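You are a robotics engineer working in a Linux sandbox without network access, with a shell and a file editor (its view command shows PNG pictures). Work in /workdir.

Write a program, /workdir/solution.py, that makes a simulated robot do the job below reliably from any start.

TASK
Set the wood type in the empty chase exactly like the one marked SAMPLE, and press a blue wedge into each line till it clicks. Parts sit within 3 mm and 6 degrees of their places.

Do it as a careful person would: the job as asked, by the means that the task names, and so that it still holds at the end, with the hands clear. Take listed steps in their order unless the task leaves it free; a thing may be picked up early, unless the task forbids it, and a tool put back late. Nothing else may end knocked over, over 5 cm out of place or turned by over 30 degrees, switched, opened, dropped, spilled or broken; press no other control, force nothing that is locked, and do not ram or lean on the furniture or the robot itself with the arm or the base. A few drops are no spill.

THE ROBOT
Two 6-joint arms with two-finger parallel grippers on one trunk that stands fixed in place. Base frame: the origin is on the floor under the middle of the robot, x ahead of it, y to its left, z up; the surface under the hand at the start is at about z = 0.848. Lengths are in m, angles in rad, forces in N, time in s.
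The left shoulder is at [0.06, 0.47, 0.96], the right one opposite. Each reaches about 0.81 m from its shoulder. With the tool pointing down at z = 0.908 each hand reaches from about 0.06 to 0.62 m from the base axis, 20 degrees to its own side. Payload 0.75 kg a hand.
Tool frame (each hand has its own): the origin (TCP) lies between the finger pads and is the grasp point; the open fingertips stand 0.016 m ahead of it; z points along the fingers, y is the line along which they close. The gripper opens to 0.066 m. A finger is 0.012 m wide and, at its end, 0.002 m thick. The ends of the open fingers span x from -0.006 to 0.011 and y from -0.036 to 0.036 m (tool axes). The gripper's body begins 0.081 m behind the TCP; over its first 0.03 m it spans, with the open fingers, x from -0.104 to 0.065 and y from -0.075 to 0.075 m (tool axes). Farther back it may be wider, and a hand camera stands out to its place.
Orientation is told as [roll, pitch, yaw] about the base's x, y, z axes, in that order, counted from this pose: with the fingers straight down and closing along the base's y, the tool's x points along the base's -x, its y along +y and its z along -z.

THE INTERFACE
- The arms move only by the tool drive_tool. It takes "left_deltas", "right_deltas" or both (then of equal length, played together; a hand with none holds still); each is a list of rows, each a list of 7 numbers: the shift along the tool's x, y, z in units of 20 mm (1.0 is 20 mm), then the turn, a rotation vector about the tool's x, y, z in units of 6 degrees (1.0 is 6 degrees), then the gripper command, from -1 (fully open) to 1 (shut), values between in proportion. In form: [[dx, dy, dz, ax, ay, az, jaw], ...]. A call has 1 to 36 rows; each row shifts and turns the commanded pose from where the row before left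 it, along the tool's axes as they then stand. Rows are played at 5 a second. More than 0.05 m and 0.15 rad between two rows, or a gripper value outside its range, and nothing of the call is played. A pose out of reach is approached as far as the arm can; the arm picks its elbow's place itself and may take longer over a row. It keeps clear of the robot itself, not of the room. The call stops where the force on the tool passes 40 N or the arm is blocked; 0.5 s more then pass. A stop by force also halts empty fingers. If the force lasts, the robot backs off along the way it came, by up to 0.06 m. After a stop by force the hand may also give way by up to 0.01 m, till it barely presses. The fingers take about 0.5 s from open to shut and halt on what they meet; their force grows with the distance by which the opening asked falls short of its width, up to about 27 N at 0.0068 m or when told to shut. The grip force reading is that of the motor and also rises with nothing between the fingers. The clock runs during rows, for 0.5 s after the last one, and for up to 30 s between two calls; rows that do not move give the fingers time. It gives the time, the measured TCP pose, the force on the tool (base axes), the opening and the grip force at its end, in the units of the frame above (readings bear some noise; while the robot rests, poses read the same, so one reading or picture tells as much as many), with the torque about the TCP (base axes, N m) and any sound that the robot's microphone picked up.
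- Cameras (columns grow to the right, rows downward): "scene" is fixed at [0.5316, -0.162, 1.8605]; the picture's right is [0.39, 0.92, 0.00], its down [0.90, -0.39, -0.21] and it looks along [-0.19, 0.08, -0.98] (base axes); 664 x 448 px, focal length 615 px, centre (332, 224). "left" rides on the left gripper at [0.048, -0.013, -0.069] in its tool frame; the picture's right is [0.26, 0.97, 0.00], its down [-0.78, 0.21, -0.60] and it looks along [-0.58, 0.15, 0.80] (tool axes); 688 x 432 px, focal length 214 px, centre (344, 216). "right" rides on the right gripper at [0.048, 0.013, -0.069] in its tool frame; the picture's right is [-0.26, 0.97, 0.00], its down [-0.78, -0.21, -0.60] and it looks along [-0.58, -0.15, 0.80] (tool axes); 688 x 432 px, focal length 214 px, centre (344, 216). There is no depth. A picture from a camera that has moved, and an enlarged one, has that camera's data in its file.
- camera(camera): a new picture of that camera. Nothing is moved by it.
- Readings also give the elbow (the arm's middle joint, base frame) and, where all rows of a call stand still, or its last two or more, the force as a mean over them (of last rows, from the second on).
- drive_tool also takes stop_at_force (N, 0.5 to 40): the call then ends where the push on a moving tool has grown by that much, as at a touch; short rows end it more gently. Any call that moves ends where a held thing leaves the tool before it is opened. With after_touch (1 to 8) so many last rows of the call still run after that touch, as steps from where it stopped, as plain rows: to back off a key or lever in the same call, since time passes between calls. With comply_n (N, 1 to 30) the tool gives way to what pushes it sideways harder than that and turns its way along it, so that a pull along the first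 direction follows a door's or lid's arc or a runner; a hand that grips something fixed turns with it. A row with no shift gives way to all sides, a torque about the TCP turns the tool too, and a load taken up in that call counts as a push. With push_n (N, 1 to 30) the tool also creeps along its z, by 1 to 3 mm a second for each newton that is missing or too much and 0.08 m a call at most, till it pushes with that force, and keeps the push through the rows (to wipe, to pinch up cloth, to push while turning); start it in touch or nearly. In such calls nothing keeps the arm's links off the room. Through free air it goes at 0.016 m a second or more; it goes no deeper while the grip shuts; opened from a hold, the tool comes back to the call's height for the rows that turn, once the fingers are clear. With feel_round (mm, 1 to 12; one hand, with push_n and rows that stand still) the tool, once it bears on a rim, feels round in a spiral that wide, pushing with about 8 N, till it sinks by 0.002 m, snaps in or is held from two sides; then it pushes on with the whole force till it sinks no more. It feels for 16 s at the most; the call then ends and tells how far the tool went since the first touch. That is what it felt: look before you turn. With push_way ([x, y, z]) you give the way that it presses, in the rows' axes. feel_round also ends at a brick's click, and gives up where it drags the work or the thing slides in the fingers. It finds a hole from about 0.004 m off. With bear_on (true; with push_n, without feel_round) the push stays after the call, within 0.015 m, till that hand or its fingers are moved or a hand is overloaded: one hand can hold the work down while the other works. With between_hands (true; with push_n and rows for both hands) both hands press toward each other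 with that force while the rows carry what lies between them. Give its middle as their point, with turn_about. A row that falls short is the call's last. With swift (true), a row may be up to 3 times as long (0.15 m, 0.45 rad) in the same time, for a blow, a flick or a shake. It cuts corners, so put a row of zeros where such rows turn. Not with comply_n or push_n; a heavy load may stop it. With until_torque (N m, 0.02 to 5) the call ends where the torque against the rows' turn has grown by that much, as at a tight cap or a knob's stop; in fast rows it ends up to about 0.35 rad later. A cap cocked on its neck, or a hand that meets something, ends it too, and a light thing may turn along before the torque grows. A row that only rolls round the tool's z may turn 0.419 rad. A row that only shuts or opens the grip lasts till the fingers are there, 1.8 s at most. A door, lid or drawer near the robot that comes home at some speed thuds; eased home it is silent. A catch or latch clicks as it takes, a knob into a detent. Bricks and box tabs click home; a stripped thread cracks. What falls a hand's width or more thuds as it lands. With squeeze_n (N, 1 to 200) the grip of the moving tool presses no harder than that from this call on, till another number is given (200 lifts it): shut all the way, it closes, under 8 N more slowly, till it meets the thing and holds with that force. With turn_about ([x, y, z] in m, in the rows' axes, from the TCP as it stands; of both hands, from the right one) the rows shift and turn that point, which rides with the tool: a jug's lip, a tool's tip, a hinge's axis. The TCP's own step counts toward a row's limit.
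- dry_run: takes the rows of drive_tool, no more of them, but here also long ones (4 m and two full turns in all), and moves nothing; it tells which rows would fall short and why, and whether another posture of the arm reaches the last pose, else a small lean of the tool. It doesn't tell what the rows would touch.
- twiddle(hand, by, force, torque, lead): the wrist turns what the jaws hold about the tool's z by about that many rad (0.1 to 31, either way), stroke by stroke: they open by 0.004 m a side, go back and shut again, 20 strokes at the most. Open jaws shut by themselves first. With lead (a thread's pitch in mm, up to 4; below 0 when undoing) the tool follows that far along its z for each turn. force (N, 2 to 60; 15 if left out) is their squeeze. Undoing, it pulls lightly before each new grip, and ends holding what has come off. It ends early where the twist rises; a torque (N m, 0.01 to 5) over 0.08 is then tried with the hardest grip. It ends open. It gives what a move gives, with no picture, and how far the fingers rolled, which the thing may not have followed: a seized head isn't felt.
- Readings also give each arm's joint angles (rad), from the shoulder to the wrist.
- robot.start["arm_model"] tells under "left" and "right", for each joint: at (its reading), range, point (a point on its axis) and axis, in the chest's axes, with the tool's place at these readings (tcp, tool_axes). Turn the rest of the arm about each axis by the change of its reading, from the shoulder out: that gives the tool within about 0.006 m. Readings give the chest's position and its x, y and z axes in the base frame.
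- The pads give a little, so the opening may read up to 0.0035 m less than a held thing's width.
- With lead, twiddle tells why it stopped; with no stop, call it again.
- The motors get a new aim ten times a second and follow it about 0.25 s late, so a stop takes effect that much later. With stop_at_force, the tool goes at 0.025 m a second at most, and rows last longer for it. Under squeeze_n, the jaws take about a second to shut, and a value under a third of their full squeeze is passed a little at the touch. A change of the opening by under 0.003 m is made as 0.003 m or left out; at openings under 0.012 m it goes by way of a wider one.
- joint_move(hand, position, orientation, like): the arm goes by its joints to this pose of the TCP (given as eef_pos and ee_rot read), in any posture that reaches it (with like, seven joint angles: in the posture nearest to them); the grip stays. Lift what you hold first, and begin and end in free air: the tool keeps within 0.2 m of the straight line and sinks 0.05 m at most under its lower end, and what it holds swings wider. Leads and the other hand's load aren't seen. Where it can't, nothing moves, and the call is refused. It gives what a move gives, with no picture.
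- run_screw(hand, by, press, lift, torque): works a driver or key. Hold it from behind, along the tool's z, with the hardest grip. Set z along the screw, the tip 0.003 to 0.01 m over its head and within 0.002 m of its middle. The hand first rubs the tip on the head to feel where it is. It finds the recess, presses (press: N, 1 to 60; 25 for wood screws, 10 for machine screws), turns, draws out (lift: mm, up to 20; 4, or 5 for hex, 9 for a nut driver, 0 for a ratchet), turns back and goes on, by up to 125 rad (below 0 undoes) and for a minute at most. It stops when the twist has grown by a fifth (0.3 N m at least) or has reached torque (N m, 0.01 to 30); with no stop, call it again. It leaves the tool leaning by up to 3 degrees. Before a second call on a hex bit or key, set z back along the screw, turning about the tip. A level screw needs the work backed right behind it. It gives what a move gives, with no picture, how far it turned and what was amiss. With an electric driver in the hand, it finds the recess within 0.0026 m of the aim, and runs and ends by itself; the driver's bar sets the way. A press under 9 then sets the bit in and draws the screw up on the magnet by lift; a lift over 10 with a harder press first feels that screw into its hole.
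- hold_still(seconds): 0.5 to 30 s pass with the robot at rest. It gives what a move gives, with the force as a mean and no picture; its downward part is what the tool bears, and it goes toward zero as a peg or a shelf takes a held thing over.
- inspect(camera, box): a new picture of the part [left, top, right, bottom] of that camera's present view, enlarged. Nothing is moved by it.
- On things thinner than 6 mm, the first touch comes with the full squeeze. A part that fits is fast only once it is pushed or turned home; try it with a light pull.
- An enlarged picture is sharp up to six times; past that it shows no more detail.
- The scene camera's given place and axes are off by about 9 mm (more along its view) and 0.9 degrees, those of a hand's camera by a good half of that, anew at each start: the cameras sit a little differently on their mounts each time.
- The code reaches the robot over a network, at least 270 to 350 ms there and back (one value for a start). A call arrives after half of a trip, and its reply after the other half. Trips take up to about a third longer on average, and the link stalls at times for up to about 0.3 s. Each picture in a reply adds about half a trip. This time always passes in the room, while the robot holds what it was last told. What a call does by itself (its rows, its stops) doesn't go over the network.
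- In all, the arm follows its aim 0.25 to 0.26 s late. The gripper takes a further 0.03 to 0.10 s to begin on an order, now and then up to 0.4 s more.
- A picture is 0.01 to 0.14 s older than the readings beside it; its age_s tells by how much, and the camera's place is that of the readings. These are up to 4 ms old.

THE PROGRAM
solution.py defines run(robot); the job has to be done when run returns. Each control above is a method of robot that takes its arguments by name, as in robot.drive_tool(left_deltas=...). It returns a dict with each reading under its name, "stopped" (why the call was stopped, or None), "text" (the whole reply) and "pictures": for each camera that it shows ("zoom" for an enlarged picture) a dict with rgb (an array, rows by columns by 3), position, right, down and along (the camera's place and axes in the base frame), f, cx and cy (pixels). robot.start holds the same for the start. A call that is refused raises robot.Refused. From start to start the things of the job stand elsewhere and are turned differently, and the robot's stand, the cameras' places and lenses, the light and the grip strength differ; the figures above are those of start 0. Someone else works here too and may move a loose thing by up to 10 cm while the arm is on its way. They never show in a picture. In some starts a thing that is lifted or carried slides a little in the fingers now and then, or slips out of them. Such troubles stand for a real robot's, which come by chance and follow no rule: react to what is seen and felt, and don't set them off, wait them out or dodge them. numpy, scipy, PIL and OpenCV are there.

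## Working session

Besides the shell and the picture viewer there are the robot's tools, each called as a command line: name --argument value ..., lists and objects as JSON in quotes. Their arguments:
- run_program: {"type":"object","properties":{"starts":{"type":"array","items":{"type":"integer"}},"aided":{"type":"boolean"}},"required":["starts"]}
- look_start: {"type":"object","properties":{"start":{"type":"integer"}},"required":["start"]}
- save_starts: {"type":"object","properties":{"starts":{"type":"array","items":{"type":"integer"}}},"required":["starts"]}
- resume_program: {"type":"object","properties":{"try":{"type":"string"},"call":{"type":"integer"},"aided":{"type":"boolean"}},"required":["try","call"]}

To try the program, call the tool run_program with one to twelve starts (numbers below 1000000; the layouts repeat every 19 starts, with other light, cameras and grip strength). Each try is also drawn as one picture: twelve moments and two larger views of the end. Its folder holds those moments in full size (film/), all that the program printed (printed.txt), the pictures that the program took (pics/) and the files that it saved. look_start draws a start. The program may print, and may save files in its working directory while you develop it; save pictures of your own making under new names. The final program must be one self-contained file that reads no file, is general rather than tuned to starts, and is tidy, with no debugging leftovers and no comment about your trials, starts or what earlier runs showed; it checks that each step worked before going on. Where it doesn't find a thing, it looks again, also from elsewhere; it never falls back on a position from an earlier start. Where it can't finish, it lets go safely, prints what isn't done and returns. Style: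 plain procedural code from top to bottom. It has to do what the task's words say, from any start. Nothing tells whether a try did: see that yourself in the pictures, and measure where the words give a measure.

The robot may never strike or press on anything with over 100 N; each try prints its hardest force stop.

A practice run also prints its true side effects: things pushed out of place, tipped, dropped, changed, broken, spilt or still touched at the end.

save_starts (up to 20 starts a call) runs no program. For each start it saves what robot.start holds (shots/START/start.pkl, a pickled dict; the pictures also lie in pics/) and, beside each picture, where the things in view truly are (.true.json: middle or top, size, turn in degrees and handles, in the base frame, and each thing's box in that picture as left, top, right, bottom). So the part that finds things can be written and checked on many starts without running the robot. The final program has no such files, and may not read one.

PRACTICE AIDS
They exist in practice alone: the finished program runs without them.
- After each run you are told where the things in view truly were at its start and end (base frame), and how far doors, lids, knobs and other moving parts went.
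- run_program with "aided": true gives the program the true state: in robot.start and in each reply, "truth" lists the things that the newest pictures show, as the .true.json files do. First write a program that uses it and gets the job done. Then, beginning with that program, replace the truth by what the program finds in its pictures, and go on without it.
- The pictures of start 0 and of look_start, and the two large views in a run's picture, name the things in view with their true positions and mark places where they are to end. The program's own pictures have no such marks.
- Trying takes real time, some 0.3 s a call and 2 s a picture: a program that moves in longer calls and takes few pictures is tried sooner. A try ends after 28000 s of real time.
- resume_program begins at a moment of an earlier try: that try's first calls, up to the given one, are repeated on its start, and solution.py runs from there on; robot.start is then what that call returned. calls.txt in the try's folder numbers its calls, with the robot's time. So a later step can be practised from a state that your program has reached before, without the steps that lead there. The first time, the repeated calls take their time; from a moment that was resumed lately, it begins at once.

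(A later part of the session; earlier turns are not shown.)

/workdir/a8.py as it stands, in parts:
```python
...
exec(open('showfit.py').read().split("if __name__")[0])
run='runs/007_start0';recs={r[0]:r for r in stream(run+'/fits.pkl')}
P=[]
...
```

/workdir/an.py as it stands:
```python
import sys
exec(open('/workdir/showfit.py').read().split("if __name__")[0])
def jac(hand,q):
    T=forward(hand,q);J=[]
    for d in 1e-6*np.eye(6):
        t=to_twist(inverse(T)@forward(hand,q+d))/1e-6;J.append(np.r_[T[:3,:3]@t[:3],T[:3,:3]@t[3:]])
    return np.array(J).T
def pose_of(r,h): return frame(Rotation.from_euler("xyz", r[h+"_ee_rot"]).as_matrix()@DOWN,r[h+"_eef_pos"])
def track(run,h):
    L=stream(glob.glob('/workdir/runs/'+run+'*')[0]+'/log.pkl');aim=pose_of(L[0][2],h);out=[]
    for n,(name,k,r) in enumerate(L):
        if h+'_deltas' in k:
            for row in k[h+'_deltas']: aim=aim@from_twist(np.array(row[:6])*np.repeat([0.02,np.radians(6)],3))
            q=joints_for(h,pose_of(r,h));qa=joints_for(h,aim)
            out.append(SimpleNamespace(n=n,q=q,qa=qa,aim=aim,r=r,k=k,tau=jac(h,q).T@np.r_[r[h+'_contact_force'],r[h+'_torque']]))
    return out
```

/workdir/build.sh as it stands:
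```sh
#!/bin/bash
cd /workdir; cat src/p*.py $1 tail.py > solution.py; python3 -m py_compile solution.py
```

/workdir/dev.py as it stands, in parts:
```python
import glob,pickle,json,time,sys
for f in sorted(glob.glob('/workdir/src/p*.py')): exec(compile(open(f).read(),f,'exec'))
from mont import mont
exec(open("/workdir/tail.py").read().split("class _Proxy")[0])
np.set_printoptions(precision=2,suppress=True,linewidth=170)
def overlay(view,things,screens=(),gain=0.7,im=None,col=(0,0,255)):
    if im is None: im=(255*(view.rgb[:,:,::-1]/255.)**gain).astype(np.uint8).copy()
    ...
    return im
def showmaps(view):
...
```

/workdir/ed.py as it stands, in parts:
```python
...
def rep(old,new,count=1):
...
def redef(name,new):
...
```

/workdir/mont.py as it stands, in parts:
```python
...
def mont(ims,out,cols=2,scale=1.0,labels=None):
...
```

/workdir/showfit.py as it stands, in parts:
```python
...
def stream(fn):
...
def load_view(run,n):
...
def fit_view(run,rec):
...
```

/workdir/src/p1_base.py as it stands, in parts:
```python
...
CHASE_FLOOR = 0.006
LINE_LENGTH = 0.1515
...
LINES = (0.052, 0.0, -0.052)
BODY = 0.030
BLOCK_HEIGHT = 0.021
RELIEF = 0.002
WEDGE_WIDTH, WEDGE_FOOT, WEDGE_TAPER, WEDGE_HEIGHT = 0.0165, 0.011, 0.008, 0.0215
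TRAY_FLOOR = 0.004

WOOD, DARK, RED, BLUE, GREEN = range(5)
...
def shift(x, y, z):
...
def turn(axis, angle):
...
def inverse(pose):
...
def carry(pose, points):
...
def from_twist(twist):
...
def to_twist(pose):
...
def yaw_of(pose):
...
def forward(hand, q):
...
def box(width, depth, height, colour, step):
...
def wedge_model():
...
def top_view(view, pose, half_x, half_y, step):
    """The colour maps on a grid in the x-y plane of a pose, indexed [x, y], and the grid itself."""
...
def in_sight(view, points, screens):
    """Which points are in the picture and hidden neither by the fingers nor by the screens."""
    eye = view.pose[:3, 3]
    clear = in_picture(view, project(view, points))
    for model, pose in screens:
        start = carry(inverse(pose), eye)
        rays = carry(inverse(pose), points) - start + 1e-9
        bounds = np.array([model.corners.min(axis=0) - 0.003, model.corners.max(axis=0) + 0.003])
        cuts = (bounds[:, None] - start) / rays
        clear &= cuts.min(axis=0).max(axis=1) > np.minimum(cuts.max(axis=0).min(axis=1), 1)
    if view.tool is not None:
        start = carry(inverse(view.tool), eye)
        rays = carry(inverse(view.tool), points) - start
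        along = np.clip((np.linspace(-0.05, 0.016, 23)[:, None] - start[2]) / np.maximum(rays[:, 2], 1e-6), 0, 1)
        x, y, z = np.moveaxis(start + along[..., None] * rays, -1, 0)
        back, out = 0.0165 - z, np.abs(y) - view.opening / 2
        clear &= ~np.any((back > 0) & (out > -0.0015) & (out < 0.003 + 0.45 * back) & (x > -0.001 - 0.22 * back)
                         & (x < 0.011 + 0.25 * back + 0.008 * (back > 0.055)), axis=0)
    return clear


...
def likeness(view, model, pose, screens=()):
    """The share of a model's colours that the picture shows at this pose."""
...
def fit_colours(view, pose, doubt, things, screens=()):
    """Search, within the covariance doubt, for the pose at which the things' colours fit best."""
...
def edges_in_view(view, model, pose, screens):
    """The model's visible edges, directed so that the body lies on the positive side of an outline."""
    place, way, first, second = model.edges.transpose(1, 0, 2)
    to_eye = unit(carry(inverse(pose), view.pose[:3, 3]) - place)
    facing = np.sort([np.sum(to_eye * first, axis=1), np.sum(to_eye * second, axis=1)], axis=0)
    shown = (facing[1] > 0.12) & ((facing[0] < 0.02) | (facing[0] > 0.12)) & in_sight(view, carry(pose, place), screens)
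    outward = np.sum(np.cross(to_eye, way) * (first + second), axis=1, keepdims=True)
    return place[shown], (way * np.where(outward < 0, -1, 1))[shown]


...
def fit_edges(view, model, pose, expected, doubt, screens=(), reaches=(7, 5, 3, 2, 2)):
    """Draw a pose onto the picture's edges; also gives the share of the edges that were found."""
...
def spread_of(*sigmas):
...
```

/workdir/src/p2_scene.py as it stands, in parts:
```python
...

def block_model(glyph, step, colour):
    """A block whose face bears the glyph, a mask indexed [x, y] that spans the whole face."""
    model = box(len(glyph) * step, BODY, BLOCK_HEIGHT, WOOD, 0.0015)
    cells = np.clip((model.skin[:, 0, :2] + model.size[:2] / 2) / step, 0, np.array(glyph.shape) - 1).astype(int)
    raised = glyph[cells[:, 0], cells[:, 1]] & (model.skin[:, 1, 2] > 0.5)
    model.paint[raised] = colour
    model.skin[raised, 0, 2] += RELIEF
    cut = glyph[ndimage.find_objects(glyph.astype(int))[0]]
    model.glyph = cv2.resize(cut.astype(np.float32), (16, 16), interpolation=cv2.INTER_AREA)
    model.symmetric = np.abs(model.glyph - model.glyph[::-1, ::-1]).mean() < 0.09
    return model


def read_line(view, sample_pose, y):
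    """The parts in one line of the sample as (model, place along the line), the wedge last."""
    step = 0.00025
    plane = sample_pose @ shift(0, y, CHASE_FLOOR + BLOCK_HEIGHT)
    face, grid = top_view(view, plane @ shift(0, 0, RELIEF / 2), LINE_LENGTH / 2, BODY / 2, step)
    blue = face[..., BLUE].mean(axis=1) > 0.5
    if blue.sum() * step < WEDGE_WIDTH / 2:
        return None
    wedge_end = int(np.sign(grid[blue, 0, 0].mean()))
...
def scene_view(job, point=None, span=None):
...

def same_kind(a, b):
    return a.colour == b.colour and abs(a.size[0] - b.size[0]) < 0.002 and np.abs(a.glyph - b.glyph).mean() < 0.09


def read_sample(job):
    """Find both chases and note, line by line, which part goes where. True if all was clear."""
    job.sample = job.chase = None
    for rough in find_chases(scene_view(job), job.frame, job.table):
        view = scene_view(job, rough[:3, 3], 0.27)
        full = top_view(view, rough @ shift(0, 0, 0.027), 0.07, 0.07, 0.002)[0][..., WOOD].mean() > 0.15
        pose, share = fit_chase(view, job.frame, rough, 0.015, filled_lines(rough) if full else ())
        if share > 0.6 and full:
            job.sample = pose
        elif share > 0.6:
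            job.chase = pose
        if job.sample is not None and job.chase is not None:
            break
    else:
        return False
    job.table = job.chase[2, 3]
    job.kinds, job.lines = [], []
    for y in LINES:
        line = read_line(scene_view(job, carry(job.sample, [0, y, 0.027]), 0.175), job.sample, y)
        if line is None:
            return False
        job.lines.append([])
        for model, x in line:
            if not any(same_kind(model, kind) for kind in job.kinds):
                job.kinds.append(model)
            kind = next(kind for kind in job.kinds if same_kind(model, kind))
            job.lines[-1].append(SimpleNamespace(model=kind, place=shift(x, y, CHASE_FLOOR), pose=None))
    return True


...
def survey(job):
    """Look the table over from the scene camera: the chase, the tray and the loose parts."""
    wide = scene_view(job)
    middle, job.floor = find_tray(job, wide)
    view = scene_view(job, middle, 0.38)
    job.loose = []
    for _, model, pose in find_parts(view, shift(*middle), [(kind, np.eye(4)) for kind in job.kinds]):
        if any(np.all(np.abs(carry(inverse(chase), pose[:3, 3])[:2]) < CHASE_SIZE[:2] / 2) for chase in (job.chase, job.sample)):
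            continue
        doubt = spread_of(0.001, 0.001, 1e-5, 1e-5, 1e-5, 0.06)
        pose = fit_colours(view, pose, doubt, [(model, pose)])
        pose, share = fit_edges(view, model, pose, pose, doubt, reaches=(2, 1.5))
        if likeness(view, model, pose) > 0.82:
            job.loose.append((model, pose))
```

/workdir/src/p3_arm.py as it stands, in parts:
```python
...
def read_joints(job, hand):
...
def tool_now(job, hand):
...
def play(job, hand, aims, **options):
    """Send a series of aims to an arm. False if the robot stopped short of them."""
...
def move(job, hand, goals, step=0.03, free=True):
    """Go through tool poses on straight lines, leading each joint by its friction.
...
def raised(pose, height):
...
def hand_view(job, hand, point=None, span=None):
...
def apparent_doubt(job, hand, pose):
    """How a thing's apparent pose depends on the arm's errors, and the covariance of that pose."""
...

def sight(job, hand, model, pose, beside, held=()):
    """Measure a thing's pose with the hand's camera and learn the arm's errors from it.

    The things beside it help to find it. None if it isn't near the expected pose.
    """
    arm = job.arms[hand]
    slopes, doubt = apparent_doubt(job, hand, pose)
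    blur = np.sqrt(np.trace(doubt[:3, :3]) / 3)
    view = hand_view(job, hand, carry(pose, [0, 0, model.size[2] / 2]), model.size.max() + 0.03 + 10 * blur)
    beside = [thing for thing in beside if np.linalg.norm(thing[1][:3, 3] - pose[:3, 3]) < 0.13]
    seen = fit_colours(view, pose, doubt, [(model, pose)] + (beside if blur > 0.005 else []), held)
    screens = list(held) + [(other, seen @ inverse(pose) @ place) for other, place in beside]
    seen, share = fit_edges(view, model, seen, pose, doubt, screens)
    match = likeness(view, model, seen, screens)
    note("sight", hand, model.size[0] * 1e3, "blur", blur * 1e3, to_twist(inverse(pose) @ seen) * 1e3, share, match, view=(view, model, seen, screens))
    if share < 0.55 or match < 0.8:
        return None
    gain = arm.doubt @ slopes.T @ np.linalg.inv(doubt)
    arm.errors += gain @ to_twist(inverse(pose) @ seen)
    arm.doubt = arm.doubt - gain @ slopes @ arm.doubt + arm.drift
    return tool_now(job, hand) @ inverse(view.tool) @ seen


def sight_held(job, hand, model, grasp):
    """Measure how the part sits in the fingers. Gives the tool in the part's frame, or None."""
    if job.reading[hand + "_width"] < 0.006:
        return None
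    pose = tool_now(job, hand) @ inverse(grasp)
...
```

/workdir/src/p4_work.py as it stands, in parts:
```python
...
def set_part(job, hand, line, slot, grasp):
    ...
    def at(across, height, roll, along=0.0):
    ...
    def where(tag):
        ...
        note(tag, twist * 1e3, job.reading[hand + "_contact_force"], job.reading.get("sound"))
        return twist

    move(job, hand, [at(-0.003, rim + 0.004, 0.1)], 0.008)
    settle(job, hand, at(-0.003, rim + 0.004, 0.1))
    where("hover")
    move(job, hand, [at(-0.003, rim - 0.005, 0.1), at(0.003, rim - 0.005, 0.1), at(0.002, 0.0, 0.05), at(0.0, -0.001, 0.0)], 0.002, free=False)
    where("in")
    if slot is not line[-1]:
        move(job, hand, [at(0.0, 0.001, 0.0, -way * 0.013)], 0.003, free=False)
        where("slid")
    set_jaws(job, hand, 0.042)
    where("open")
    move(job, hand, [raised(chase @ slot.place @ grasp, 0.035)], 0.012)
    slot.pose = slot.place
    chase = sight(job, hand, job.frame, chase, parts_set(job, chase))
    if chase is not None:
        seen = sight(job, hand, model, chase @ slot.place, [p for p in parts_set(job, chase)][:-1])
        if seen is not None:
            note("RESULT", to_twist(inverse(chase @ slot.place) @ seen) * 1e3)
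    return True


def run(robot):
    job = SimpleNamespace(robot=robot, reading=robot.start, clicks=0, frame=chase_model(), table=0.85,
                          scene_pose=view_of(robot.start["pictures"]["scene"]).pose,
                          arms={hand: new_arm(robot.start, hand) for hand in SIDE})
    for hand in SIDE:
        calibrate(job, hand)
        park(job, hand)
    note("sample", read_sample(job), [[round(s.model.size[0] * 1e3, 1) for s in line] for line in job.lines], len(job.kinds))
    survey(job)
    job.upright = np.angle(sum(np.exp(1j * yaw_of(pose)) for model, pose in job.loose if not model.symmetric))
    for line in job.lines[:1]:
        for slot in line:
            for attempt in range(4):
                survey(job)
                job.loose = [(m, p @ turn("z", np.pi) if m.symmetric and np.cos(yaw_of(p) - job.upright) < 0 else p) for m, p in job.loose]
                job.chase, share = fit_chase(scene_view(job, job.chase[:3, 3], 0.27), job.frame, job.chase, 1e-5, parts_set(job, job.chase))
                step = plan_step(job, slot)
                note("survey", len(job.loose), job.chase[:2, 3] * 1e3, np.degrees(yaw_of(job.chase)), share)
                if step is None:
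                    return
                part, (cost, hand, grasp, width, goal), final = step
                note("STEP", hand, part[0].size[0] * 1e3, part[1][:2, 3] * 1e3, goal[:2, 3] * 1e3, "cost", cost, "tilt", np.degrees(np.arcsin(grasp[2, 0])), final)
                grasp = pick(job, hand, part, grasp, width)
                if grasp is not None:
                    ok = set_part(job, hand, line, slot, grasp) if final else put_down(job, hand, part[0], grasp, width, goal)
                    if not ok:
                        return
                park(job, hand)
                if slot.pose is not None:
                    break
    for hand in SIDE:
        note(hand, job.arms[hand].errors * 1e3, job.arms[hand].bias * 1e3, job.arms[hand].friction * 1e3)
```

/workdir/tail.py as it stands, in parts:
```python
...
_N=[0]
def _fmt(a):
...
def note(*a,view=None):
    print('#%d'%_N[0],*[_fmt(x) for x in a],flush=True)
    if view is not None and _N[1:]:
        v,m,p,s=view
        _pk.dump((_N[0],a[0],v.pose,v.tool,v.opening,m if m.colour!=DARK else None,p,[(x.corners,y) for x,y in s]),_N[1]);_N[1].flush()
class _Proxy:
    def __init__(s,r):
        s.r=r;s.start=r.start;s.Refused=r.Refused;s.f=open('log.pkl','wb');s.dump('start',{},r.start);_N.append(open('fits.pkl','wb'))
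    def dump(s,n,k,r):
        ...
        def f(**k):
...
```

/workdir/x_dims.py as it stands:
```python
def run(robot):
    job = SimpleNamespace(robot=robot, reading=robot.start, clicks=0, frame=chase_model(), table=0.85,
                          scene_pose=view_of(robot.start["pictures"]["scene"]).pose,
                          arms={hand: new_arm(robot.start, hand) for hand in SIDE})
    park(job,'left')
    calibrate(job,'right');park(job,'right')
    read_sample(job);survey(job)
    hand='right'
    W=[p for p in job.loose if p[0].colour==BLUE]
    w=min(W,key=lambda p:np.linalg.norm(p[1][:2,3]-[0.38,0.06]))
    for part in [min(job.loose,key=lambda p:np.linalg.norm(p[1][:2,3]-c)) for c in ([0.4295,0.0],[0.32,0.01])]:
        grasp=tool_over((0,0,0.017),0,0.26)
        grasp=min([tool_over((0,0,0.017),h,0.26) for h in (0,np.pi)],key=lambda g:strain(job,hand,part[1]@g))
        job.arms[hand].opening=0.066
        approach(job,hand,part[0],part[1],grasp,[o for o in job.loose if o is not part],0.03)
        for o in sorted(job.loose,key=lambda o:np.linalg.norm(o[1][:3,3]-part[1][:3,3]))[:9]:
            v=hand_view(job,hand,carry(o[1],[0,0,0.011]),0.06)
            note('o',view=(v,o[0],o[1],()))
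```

```bash
cd /workdir && cat > e1.py <<'EOF'
from ed import *
rep("""BLOCK_HEIGHT = 0.021
RELIEF = 0.002
WEDGE_WIDTH, WEDGE_FOOT, WEDGE_TAPER, WEDGE_HEIGHT = 0.0165, 0.011, 0.008, 0.0215
TRAY_FLOOR = 0.004
""","""BLOCK_HEIGHT = 0.020
RELIEF = 0.003
WEDGE_WIDTH, WEDGE_FOOT, WEDGE_TAPER, WEDGE_HEIGHT = 0.016, 0.0115, 0.008, 0.0225
TRAY_FLOOR = 0.004
GRAIN = 0.00025
""")
redef('block_model','''
def block_model(glyph, colour):
    """A block whose face bears the glyph, a mask indexed [x, y] that spans the whole face."""
    model = box(len(glyph) * GRAIN, BODY, BLOCK_HEIGHT, WOOD, 0.0015)
    cells = np.clip((model.skin[:, 0, :2] + model.size[:2] / 2) / GRAIN, 0, np.array(glyph.shape) - 1).astype(int)
    inked = glyph[cells[:, 0], cells[:, 1]] & (model.skin[:, 1, 2] > 0.5)
    model.paint[inked] = colour
    model.skin[inked, 0, 2] += RELIEF
    cut = glyph[ndimage.find_objects(glyph.astype(int))[0]]
    model.glyph = cv2.resize(cut.astype(np.float32), (8, 8), interpolation=cv2.INTER_AREA)
    model.symmetric = np.abs(model.glyph - model.glyph[::-1, ::-1]).mean() < 0.1
    return model


def read_glyphs(view, pose, length):
    """The glyphs on a stretch of type whose foot has this pose, each as a mask and a colour."""
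    face, _ = top_view(view, pose @ shift(0, 0, BLOCK_HEIGHT + RELIEF / 2), length / 2, BODY / 2, GRAIN)
    ink = np.pad(face[3:-3, 5:-5, [WOOD, BLUE, GREEN]].sum(axis=2) < 0.5, ((3, 3), (5, 5)))
    labels, count = ndimage.label(ndimage.binary_opening(ink, np.ones((6, 6))))
    masks = [labels == k for k in range(1, count + 1) if np.sum(labels == k) * GRAIN ** 2 > 6e-5]
    return [(mask, RED if face[..., RED][mask].mean() > 0.4 else DARK) for mask in masks]
''')
redef('read_line','''
def read_line(view, pose):
    """Rough models of a line's blocks from its closed end on, and the end (1 or -1) of its wedge."""
    face, grid = top_view(view, pose @ shift(0, 0, WEDGE_HEIGHT), LINE_LENGTH / 2, BODY / 2, 0.001)
    blue = face[..., BLUE].mean(axis=1) > 0.5
    if blue.sum() * 0.001 < WEDGE_WIDTH / 2:
        return [], 0
    wedge_end = int(np.sign(grid[blue, 0, 0].mean()))
    glyphs = read_glyphs(view, pose @ shift(-wedge_end * WEDGE_WIDTH / 2, 0, 0), LINE_LENGTH - WEDGE_WIDTH - 0.001)
    spans = [np.flatnonzero(mask.any(axis=1))[[0, -1]] for mask, _ in glyphs]
    seams = [0] + [(end + start + 1) // 2 for (_, end), (start, _) in zip(spans, spans[1:])] + [None]
    blocks = [block_model(mask[start:end], colour) for (mask, colour), start, end in zip(glyphs, seams, seams[1:])]
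    return blocks[::wedge_end], wedge_end


def measure_block(view, model, pose):
    """A truer model of a block, from its outline against the tray."""
    pose = fit_colours(view, pose, spread_of(0.001, 0.001, 1e-5, 1e-5, 1e-5, 0.03), [(model, pose)])
    eye, half, ends = carry(inverse(pose), view.pose[:3, 3]), model.size[0] / 2, []
    for side in (-1, 1):
        edge = pose @ shift(side * half, 0, 0.0 if side * eye[0] > half else BLOCK_HEIGHT)
        green = top_view(view, edge, 0.005, 0.008, GRAIN)[0][..., GREEN].mean()
        ends.append(side * (half + (0.01 * (0.5 - green) if 0.15 < green < 0.85 else 0.0)))
    glyphs = read_glyphs(view, pose @ shift(np.mean(ends), 0, 0), ends[1] - ends[0] - GRAIN)
    note("measure", half * 2e3, np.array(ends) * 1e3, (ends[1] - ends[0]) * 1e3, len(glyphs))
    return block_model(*glyphs[0]) if len(glyphs) == 1 else model
''')
redef('same_kind','''
def same_kind(a, b):
    return a.colour == b.colour and abs(a.size[0] - b.size[0]) < 0.004 and np.abs(a.glyph - b.glyph).mean() < 0.1
''')
rep('''    job.kinds, job.lines = [], []
    for y in LINES:
        line = read_line(scene_view(job, carry(job.sample, [0, y, 0.027]), 0.175), job.sample, y)
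        if line is None:
            return False
        job.lines.append([])
        for model, x in line:
            if not any(same_kind(model, kind) for kind in job.kinds):
                job.kinds.append(model)
            kind = next(kind for kind in job.kinds if same_kind(model, kind))
            job.lines[-1].append(SimpleNamespace(model=kind, place=shift(x, y, CHASE_FLOOR), pose=None))
    return True
''','''    job.kinds, texts = [wedge_model()], []
    for y in LINES:
        foot = job.sample @ shift(0, y, CHASE_FLOOR)
        blocks, wedge_end = read_line(scene_view(job, carry(foot, [0, 0, BLOCK_HEIGHT]), 0.175), foot)
        for block in blocks:
            if not any(same_kind(block, kind) for kind in job.kinds):
                job.kinds.append(block)
        texts.append(([[same_kind(block, kind) for kind in job.kinds].index(True) for block in blocks] + [0], wedge_end))
    note("texts", texts)
    survey(job)
    for k, kind in enumerate(job.kinds):
        poses = [pose for model, pose in job.loose if model is kind]
        if len(poses) < sum(text.count(k) for text, _ in texts):
            return False
        if kind.colour == WOOD:
            job.kinds[k] = measure_block(scene_view(job, poses[0][:3, 3], 0.1), kind, poses[0])
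    job.lines = []
    for y, (text, wedge_end) in zip(LINES, texts):
        widths = np.array([job.kinds[k].size[0] for k in text])
        if abs(widths.sum() - LINE_LENGTH) > 0.005:
            return False
        widths += (LINE_LENGTH - 0.001 - widths.sum()) / len(text)
        places = wedge_end * (np.cumsum(widths) - widths / 2 - LINE_LENGTH / 2)
        job.lines.append([SimpleNamespace(model=job.kinds[k], place=shift(x, y, CHASE_FLOOR), pose=None)
                          for k, x in zip(text, places)])
    return True
''')
rep('''    job.loose = []
    for _, model, pose in find_parts''','''    before, job.loose = job.loose, []
    for _, model, pose in find_parts''')
rep('''            job.loose.append((model, pose))
''','''            job.loose.append((model, pose))
    if job.upright is None:
        job.upright = np.angle(sum(np.exp(1j * yaw_of(pose)) for model, pose in job.loose if not model.symmetric))
    for model, pose in job.loose:
        yaws = [yaw_of(old) for _, old in before if np.linalg.norm(old[:3, 3] - pose[:3, 3]) < 0.02] + [job.upright]
        if model.symmetric and np.cos(yaw_of(pose) - yaws[0]) < 0:
            pose[:3, :2] *= -1
''')
redef('sight','''
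def sight(job, hand, model, pose, beside, held=()):
    """Measure a thing's pose with the hand's camera and learn the arm's errors from it.

    While those are little known, the things beside it help. None if it isn't near the expected pose.
    """
    arm = job.arms[hand]
    slopes, doubt = apparent_doubt(job, hand, pose)
    blur = np.sqrt(np.trace(doubt[:3, :3]) / 3)
    view = hand_view(job, hand, carry(pose, [0, 0, model.size[2] / 2]), model.size.max() + 0.03 + 10 * blur)
    beside = [thing for thing in beside if np.linalg.norm(thing[1][:3, 3] - pose[:3, 3]) < 0.13]
    rough = blur > 0.006 and model.colour != DARK
    seen = fit_colours(view, pose, doubt, [(model, pose)] + (beside if rough else []), held)
    screens = list(held) + [(other, seen @ inverse(pose) @ place) for other, place in beside]
    if rough:
        share, doubt = 1.0, doubt + spread_of(0.002, 0.002, 0.003, 0.03, 0.03, 0.01)
    else:
        seen, share = fit_edges(view, model, seen, pose, doubt, screens)
    match = likeness(view, model, seen, screens)
    note("sight", hand, model.size[0] * 1e3, "blur", blur * 1e3, to_twist(inverse(pose) @ seen) * 1e3, share, match, view=(view, model, seen, screens))
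    if share < 0.6 or match < 0.8:
        return None
    gain = arm.doubt @ slopes.T @ np.linalg.inv(doubt)
    arm.errors += gain @ to_twist(inverse(pose) @ seen)
    arm.doubt = arm.doubt - gain @ slopes @ arm.doubt + arm.drift
    return tool_now(job, hand) @ inverse(view.tool) @ seen
''')
rep("""    if slot is not line[-1]:
        move(job, hand, [at(0.0, 0.001, 0.0, -way * 0.013)], 0.003, free=False)
        where("slid")
""","""    if slot is not line[-1]:
        move(job, hand, [at(0.0, 0.001, 0.0, -way * 0.012)], 0.003, free=False)
        where("slid")
    else:
        clicks = job.clicks
        for depth in (0.005, 0.01, 0.015, 0.02, 0.03, 0.04, 0.05, 0.06):
            if job.clicks > clicks or where("press")[2] < -0.003:
                break
            move(job, hand, [at(0.0, -depth, 0.0)], 0.003, free=False)
        where("pressed")
        sight_held(job, hand, model, grasp)
        move(job, hand, [raised(tool_now(job, hand), -0.002)], 0.003, free=False)
        play(job, hand, [forward(hand, read_joints(job, hand) + job.arms[hand].bias)] * 3)
        where("relaxed")
    sight_held(job, hand, model, grasp)
""")
rep("""    job.upright = np.angle(sum(np.exp(1j * yaw_of(pose)) for model, pose in job.loose if not model.symmetric))
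    for line in job.lines[:1]:""","""    for line in job.lines:""")
rep("""                job.loose = [(m, p @ turn("z", np.pi) if m.symmetric and np.cos(yaw_of(p) - job.upright) < 0 else p) for m, p in job.loose]
""","")
rep("""len(job.kinds))
    survey(job)
""","""len(job.kinds))
""")
rep("table=0.85,","table=0.85, loose=[], upright=None, lines=[],")
rep("""                if slot.pose is not None:
                    break
""","""                if slot.pose is not None:
                    break
            else:
                return
""")
rep("for attempt in range(4):\n                survey","for attempt in range(6):\n                survey")
EOF
python3 e1.py && python3 - <<'EOF'
s=open('/workdir/tail.py').read()
s=s.replace("""    print('#%d'%_N[0],*[_fmt(x) for x in a],flush=True)
""","""    print('#%d'%_N[0],*[_fmt(x) for x in a],flush=True,file=_N[2] if _N[2:] else None)
""").replace("_N.append(open('fits.pkl','wb'))","_N.append(open('fits.pkl','wb'));_N.append(open('notes.txt','w'))")
open('/workdir/tail.py','w').write(s)
EOF
./build.sh
```

```text
(no output)
```

run_program --starts '[0,4,10]'

```text
start 0: the program ran to its end; ended at 63 s after 51 calls; force stops 0; side effects: ty craft0 is still touched; picture: runs/008_start0/film.png
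truly, at the start (base frame, m): empty type chase middle [0.404, -0.206, 0.856], turned -94.0 degrees; letter c block middle [0.507, 0.087, 0.864], turned -99.0 degrees; letter r block middle [0.396, 0.104, 0.864], turned -99.0 degrees; letter a block middle [0.524, 0.193, 0.864], turned -99.0 degrees; letter f block middle [0.452, 0.095, 0.864], turned -99.0 degrees; letter t block middle [0.413, 0.21, 0.864], turned -99.0 degrees; diamond ornament block middle [0.444, 0.042, 0.864], turned -99.0 degrees; letter f block middle [0.333, 0.059, 0.864], turned -99.0 degrees; letter a block middle [0.515, 0.14, 0.864], turned -99.0 degrees; letter i block middle [0.38, -0.003, 0.864], turned -99.0 degrees; letter r block middle [0.468, 0.202, 0.864], turned -99.0 degrees; diamond ornament block middle [0.405, 0.157, 0.864], turned -99.0 degrees; letter t block middle [0.435, -0.012, 0.864], turned -99.0 degrees; letter o block middle [0.491, -0.02, 0.864], turned -99.0 degrees; letter d block middle [0.325, 0.005, 0.864], turned -99.0 degrees; letter a block middle [0.349, 0.165, 0.864], turned -99.0 degrees
truly, at the end (base frame, m): empty type chase middle [0.404, -0.206, 0.856], turned -94.0 degrees; letter c block middle [0.3, 0.571, 1.02], turned -90.0 degrees; letter r block middle [0.396, 0.104, 0.864], turned -99.0 degrees; letter a block middle [0.524, 0.193, 0.864], turned -99.0 degrees; letter f block middle [0.452, 0.095, 0.864], turned -99.0 degrees; letter t block middle [0.413, 0.21, 0.864], turned -99.0 degrees; diamond ornament block middle [0.444, 0.042, 0.864], turned -99.0 degrees; letter f block middle [0.333, 0.059, 0.864], turned -99.0 degrees; letter a block middle [0.515, 0.14, 0.864], turned -99.0 degrees; letter i block middle [0.38, -0.003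, 0.864], turned -99.0 degrees; letter r block middle [0.468, 0.202, 0.864], turned -99.0 degrees; diamond ornament block middle [0.405, 0.157, 0.864], turned -99.0 degrees; letter t block middle [0.435, -0.012, 0.864], turned -99.0 degrees; letter o block middle [0.491, -0.02, 0.864], turned -99.0 degrees; letter d block middle [0.325, 0.005, 0.864], turned -99.0 degrees; letter a block middle [0.349, 0.165, 0.864], turned -99.0 degrees

start 4: the program ran to its end; ended at 33 s after 23 calls; force stops 0; side effects: none; picture: runs/008_start4/film.png
truly, at the start (base frame, m): empty type chase middle [0.391, -0.113, 0.86], turned -90.0 degrees; letter c block middle [0.494, 0.151, 0.867], turned -92.0 degrees; letter r block middle [0.382, 0.155, 0.867], turned -92.0 degrees; letter a block middle [0.497, 0.259, 0.867], turned -92.0 degrees; letter f block middle [0.438, 0.153, 0.867], turned -92.0 degrees; letter t block middle [0.385, 0.263, 0.867], turned -92.0 degrees; diamond ornament block middle [0.436, 0.099, 0.867], turned -92.0 degrees; letter f block middle [0.324, 0.103, 0.867], turned -92.0 degrees; letter a block middle [0.496, 0.205, 0.867], turned -92.0 degrees; letter i block middle [0.378, 0.047, 0.867], turned -92.0 degrees; letter r block middle [0.441, 0.261, 0.867], turned -92.0 degrees; diamond ornament block middle [0.384, 0.209, 0.867], turned -92.0 degrees; letter t block middle [0.434, 0.045, 0.867], turned -92.0 degrees; letter o block middle [0.49, 0.043, 0.867], turned -92.0 degrees; letter d block middle [0.322, 0.049, 0.867], turned -92.0 degrees; letter a block middle [0.328, 0.211, 0.867], turned -92.0 degrees
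truly, at the end (base frame, m): empty type chase middle [0.391, -0.113, 0.86], turned -90.0 degrees; letter c block middle [0.494, 0.151, 0.867], turned -92.0 degrees; letter r block middle [0.382, 0.155, 0.867], turned -92.0 degrees; letter a block middle [0.497, 0.259, 0.867], turned -92.0 degrees; letter f block middle [0.438, 0.153, 0.867], turned -92.0 degrees; letter t block middle [0.385, 0.263, 0.867], turned -92.0 degrees; diamond ornament block middle [0.436, 0.099, 0.867], turned -92.0 degrees; letter f block middle [0.324, 0.103, 0.867], turned -92.0 degrees; letter a block middle [0.496, 0.205, 0.867], turned -92.0 degrees; letter i block middle [0.378, 0.047, 0.867], turned -92.0 degrees; letter r block middle [0.441, 0.261, 0.867], turned -92.0 degrees; diamond ornament block middle [0.384, 0.209, 0.867], turned -92.0 degrees; letter t block middle [0.434, 0.045, 0.867], turned -92.0 degrees; letter o block middle [0.49, 0.043, 0.867], turned -92.0 degrees; letter d block middle [0.322, 0.049, 0.867], turned -92.0 degrees; letter a block middle [0.328, 0.211, 0.867], turned -92.0 degrees

start 10: the program ran to its end; ended at 35 s after 32 calls; force stops 0; side effects: none; picture: runs/008_start10/film.png
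truly, at the start (base frame, m): empty type chase middle [0.384, -0.182, 0.857], turned -90.0 degrees; letter c block middle [0.48, 0.117, 0.864], turned -89.0 degrees; letter r block middle [0.368, 0.115, 0.864], turned -89.0 degrees; letter a block middle [0.477, 0.225, 0.864], turned -89.0 degrees; letter f block middle [0.424, 0.116, 0.864], turned -89.0 degrees; letter t block middle [0.365, 0.222, 0.864], turned -89.0 degrees; diamond ornament block middle [0.425, 0.062, 0.864], turned -89.0 degrees; letter f block middle [0.313, 0.059, 0.864], turned -89.0 degrees; letter a block middle [0.478, 0.171, 0.864], turned -89.0 degrees; letter i block middle [0.37, 0.007, 0.864], turned -89.0 degrees; letter r block middle [0.421, 0.224, 0.864], turned -89.0 degrees; diamond ornament block middle [0.366, 0.168, 0.864], turned -89.0 degrees; letter t block middle [0.426, 0.008, 0.864], turned -89.0 degrees; letter o block middle [0.482, 0.009, 0.864], turned -89.0 degrees; letter d block middle [0.314, 0.005, 0.864], turned -89.0 degrees; letter a block middle [0.31, 0.167, 0.864], turned -89.0 degrees
truly, at the end (base frame, m): empty type chase middle [0.384, -0.182, 0.857], turned -90.0 degrees; letter c block middle [0.48, 0.117, 0.864], turned -89.0 degrees; letter r block middle [0.368, 0.115, 0.864], turned -89.0 degrees; letter a block middle [0.477, 0.225, 0.864], turned -89.0 degrees; letter f block middle [0.424, 0.116, 0.864], turned -89.0 degrees; letter t block middle [0.365, 0.222, 0.864], turned -89.0 degrees; diamond ornament block middle [0.425, 0.062, 0.864], turned -89.0 degrees; letter f block middle [0.313, 0.059, 0.864], turned -89.0 degrees; letter a block middle [0.478, 0.171, 0.864], turned -89.0 degrees; letter i block middle [0.37,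 0.007, 0.864], turned -89.0 degrees; letter r block middle [0.421, 0.224, 0.864], turned -89.0 degrees; diamond ornament block middle [0.366, 0.168, 0.864], turned -89.0 degrees; letter t block middle [0.426, 0.008, 0.864], turned -89.0 degrees; letter o block middle [0.482, 0.009, 0.864], turned -89.0 degrees; letter d block middle [0.314, 0.005, 0.864], turned -89.0 degrees; letter a block middle [0.31, 0.167, 0.864], turned -89.0 degrees
```

```bash
cd /workdir && cat runs/008_start*/notes.txt | cut -c1-170; python3 showfit.py 008_start0 40 47 48 50 2>&1 | tail -1
```

```text
#6 mount left [-5.4 -2.0 -2.3 -2.4 -0.4 3.2] 1.00
#13 mount right [0.4 4.7 1.2 0.3 -1.1 -1.1] 0.97
#20 texts (((1 2 3 4 5 0) -1) ((6 4 3 7 2 6 0) -1) ((5 8 9 3 10 0) -1))
#23 measure 24.75 [-13.7 13.2] 26.90 1
#24 measure 31.00 [-15.5 13.8] 29.26 1
#25 measure 31.00 [-15.3 15.8] 31.12 1
#26 measure 23.50 [-11.6 11.6] 23.20 1
#27 measure 24.50 [-12.3 11.9] 24.21 1
#28 measure 19.00 [-9.3 9.7] 19.07 1
#29 measure 11.00 [-6.5 6.8] 13.29 1
#30 measure 28.00 [-14.0 14.2] 28.27 1
#31 measure 26.25 [-13.4 13.1] 26.45 1
#32 measure 25.50 [-12.5 12.6] 25.13 1
#32 sample True ((26.80 29.20 31.20 23.20 24.20 16.00) (19.20 23.20 31.20 13.20 29.20 19.20 16.00) (24.20 28.20 26.20 31.20 25.20 16.00)) 11
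#35 survey 19 [396.5 -193.0] -94.66 0.95
#35 STEP left 26.75 [502.1 98.3] [333.6 126.7] cost 0.60 tilt 15.00 False
#37 sight left 26.75 blur 16.39 [11.7 5.2 12.4 14.5 -5.3 95.0] 1.00 0.97
#39 sight left 26.75 blur 3.78 [1.1 1.8 -2.1 -21.3 11.2 18.8] 1.00 0.97
#44 at grasp True [-0.3 0.9 0.9 -2.2 -2.8 -0.9]
#45 shut 29.00 30.00 27.00
#47 held left 26.75 [0.2 0.3 -0.1 -0.4 -4.0 -6.0] 0.00 0.98
#47 held left 26.75 [0.4 0.2 -0.3 6.8 -14.6 -0.3] 0.00 0.97
#51 survey 18 [396.5 -193.0] -94.65 0.95
#51 cpu 8.83
#6 mount left [-8.0 -7.1 0.4 -0.1 -0.2 -2.6] 1.00
#13 mount right [-1.6 -2.3 3.6 -2.1 -2.8 2.5] 0.99
#20 texts (((1 2 3 4 5 0) -1) ((6 4 3 7 2 6 0) -1) ((5 8 9 3 10 0) -1))
#23 measure 24.75 [-14.0 13.7] 27.71 1
#24 measure 31.00 [-16.2 15.9] 32.16 1
#25 measure 31.00 [-15.7 16.2] 31.83 1
#26 measure 23.25 [-11.7 12.2] 23.94 1
#27 measure 24.75 [-12.7 14.1] 26.84 1
#28 measure 18.75 [-9.6 10.5] 20.14 1
#29 measure 10.75 [-6.5 7.5] 14.00 1
#30 measure 27.75 [-14.0 14.9] 28.92 1
#31 measure 26.50 [-13.6 13.4] 27.02 1
#32 measure 25.50 [-13.3 13.9] 27.20 1
#32 sample False () 11
#32 left [0.0 0.0 0.0 0.0 0.0 0.0 0.0 0.0 0.0 0.0 0.0 0.0 0.0 0.0 0.0 0.0] [-10.0 -4.4 -5.2 12.4 -0.3 -9.8] [1.0 17.8 7.3 3.7 4.0 3.8]
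#32 right [0.0 0.0 0.0 0.0 0.0 0.0 0.0 0.0 0.0 0.0 0.0 0.0 0.0 0.0 0.0 0.0] [0.2 -5.4 -3.4 -4.3 -1.4 0.2] [2.2 15.9 8.2 1.5 4.7 4.1]
#32 cpu 4.23
#6 mount left [4.4 2.1 -1.4 -1.2 -0.1 -5.0] 1.00
#13 mount right [-12.2 1.3 -12.3 -0.8 -0.0 2.0] 0.98
#20 texts (((1 2 3 4 5 0) -1) ((6 4 3 7 2 6 0) -1) ((5 8 9 3 10 0) -1))
#23 measure 25.25 [-13.7 13.7] 27.40 1
#23 sample False () 11
#23 left [0.0 0.0 0.0 0.0 0.0 0.0 0.0 0.0 0.0 0.0 0.0 0.0 0.0 0.0 0.0 0.0] [-11.6 -8.2 -9.0 14.1 -0.8 -12.9] [1.0 15.8 5.9 4.2 5.2 5.1]
#23 right [0.0 0.0 0.0 0.0 0.0 0.0 0.0 0.0 0.0 0.0 0.0 0.0 0.0 0.0 0.0 0.0] [6.2 -2.4 -3.3 -4.5 -2.6 4.2] [2.4 16.9 8.1 1.0 4.8 5.4]
#23 cpu 3.84
KeyError: 40
```

```bash
cd /workdir && cat > a10.py <<'EOF'
exec(open('an.py').read())
ims=[]
for run,n in (('runs/008_start4',24),('runs/008_start10',22),('runs/008_start0',47)):
    v=load_view(run,n);ims+=[overlay(v,[],gain=1),showmaps(v)]
mont(ims,'v/f.png',2)
EOF
python3 a10.py
```

```text
Traceback (most recent call last):
  File "/workdir/a10.py", line 4, in <module>
    v=load_view(run,n);ims+=[overlay(v,[],gain=1),showmaps(v)]
  File "<string>", line 15, in load_view
KeyError: 24
```

View /workdir/v/f.png

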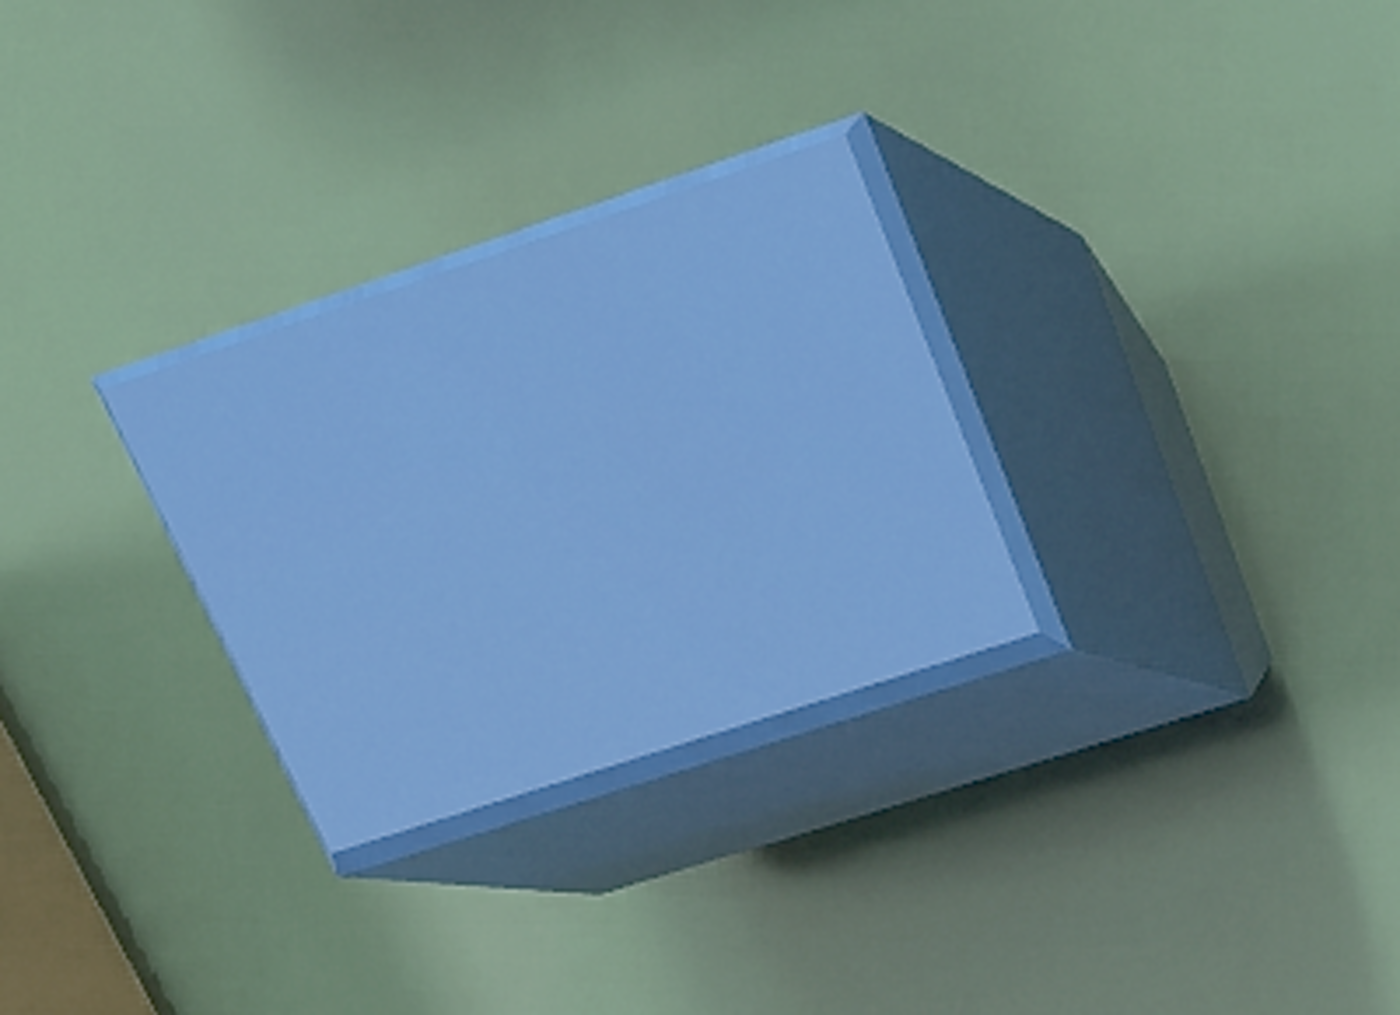

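```bash
cd /workdir && sed -i "s/008_start4',24/008_start10',24/; s/008_start10',22/008_start4',22/" a10.py && python3 a10.py
```

```text
(no output)
```

View /workdir/v/f.png

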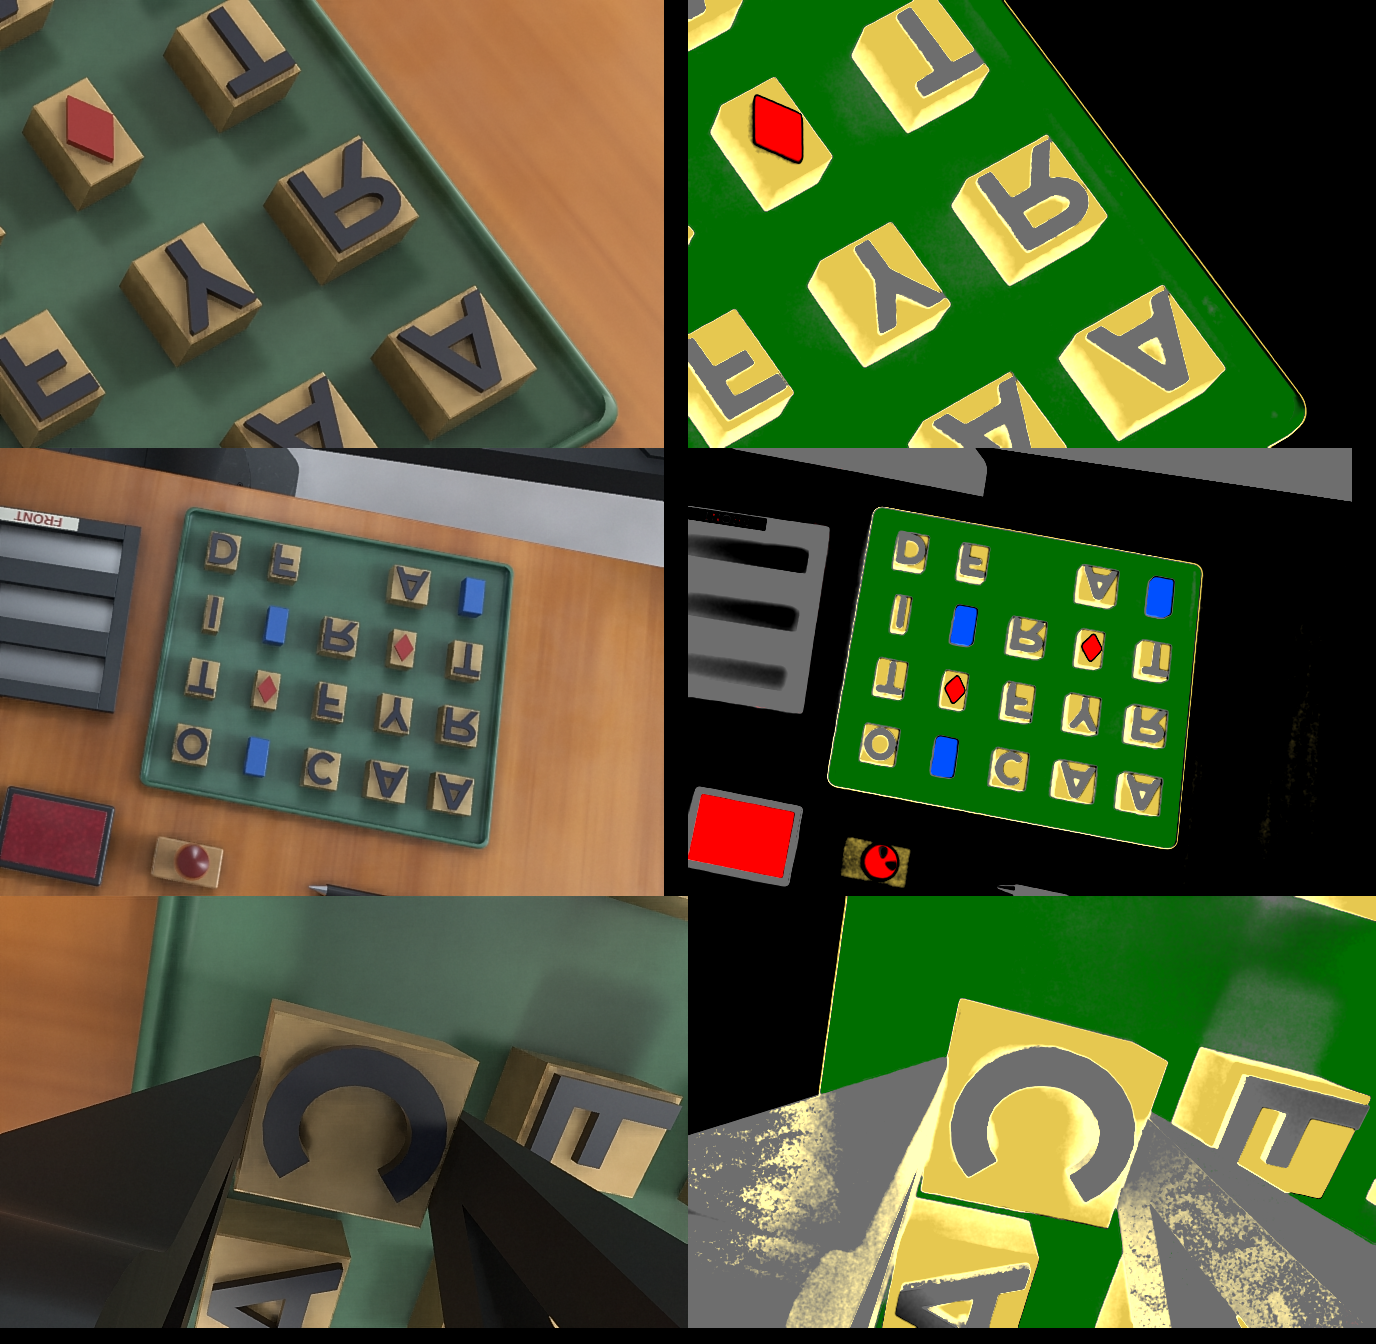

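```bash
cd /workdir && cat > e2.py <<'EOF'
from ed import *
rep('''        edge = pose @ shift(side * half, 0, 0.0 if side * eye[0] > half else BLOCK_HEIGHT)
        green = top_view(view, edge, 0.005, 0.008, GRAIN)[0][..., GREEN].mean()
        ends.append(side * (half + (0.01 * (0.5 - green) if 0.15 < green < 0.85 else 0.0)))
''','''        facing = side * eye[0] > half
        maps, grid = top_view(view, pose @ shift(side * half, 0, 0.0 if facing else BLOCK_HEIGHT), 0.004, 0.008, GRAIN)
        inside = maps[..., WOOD] > 0.5 if facing else maps[..., GREEN] < 0.3
        beyond = np.median(np.where(inside, side * grid[..., 0], -1).max(axis=0))
        ends.append(side * (half + (beyond if abs(beyond) < 0.0035 else 0.0)))
''')
rep('''        if len(poses) < sum(text.count(k) for text, _ in texts):
            return False
''','''        if not poses:
            return False
''')
rep("abs(widths.sum() - LINE_LENGTH) > 0.005","abs(widths.sum() - LINE_LENGTH) > 0.008")
rep('''        if likeness(view, model, pose) > 0.82:
''','''        if likeness(view, model, pose) < 0.85:
            note("doubtful", model.size[0] * 1e3, pose[:2, 3] * 1e3, likeness(view, model, pose), share)
        if likeness(view, model, pose) > 0.78:
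''')
rep("(out > -0.0015)","(out > 0.001)")
rep('''    shown = (facing[1] > 0.12) & ((facing[0] < 0.02) | (facing[0] > 0.12)) & in_sight(view, carry(pose, place), screens)
''','''    shown = ((facing[0] * facing[1] < 0) | (facing[0] > 0.12)) & (np.abs(np.sum(to_eye * way, axis=1)) < 0.93)
    shown &= in_sight(view, carry(pose, place), screens)
''')
EOF
python3 e2.py && ./build.sh && cat > a11.py <<'EOF'
exec(open('an.py').read())
ims=[]
for run,n in (('runs/008_start0',47),('runs/006_start0',138),('runs/006_start0',141),('runs/006_start0',160)):
    recs={r[0]:r for r in stream(run+'/fits.pkl')}
    v,m,p,s=fit_view(run,recs[n])
    if '006' in run: m=wedge_model() if m.colour==BLUE else box(m.size[0],0.03,0.02,WOOD,0.0015)
    d=spread_of(.003,.003,.003,.05,.08,.05)
    for k in range(3):
        p0=p@from_twist(np.random.randn(6)*[3e-4,3e-4,5e-4,.01,.03,.01])
        q,sh=fit_edges(v,m,p0,p0,d);print(n,to_twist(inverse(p)@q)*1e3,sh,len(edges_in_view(v,m,q,())[0]))
    ims.append(overlay(v,[(m,q)]))
mont(ims,'v/f.png',2)
EOF
python3 a11.py
```

```text
47 [  0.2   -0.11  -0.96 -20.35  -7.93   0.14] 0.9661016949152542 59
47 [  0.24  -0.1   -0.54 -32.66 -21.2    2.83] 0.9655172413793104 58
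47 [  0.23  -0.11  -0.61 -31.01 -22.92   2.8 ] 0.9655172413793104 58
138 [-0.35 -0.19  0.2  -8.13 38.16 -2.68] 0.9444444444444444 72
138 [-1.8   0.09  0.46  6.88 34.21 -0.86] 0.4444444444444444 72
138 [-0.33 -0.09  0.2  -2.87 18.4  -2.49] 0.8888888888888888 72
141 [-0.41  1.06  1.34 48.83 17.54 17.91] 0.9027777777777778 72
141 [-0.38  0.62  0.08 42.88 42.93 18.36] 0.9180327868852459 61
141 [-0.41  1.06  1.34 48.98 17.46 17.83] 0.9027777777777778 72
160 [-0.62 -0.67 -1.55 -9.71 47.13 -1.31] 1.0 62
160 [-0.3  -0.58 -1.52 -5.71  8.55 -0.08] 1.0 62
160 [-0.3  -0.54 -1.5  -3.78  8.13  0.23] 1.0 62
```

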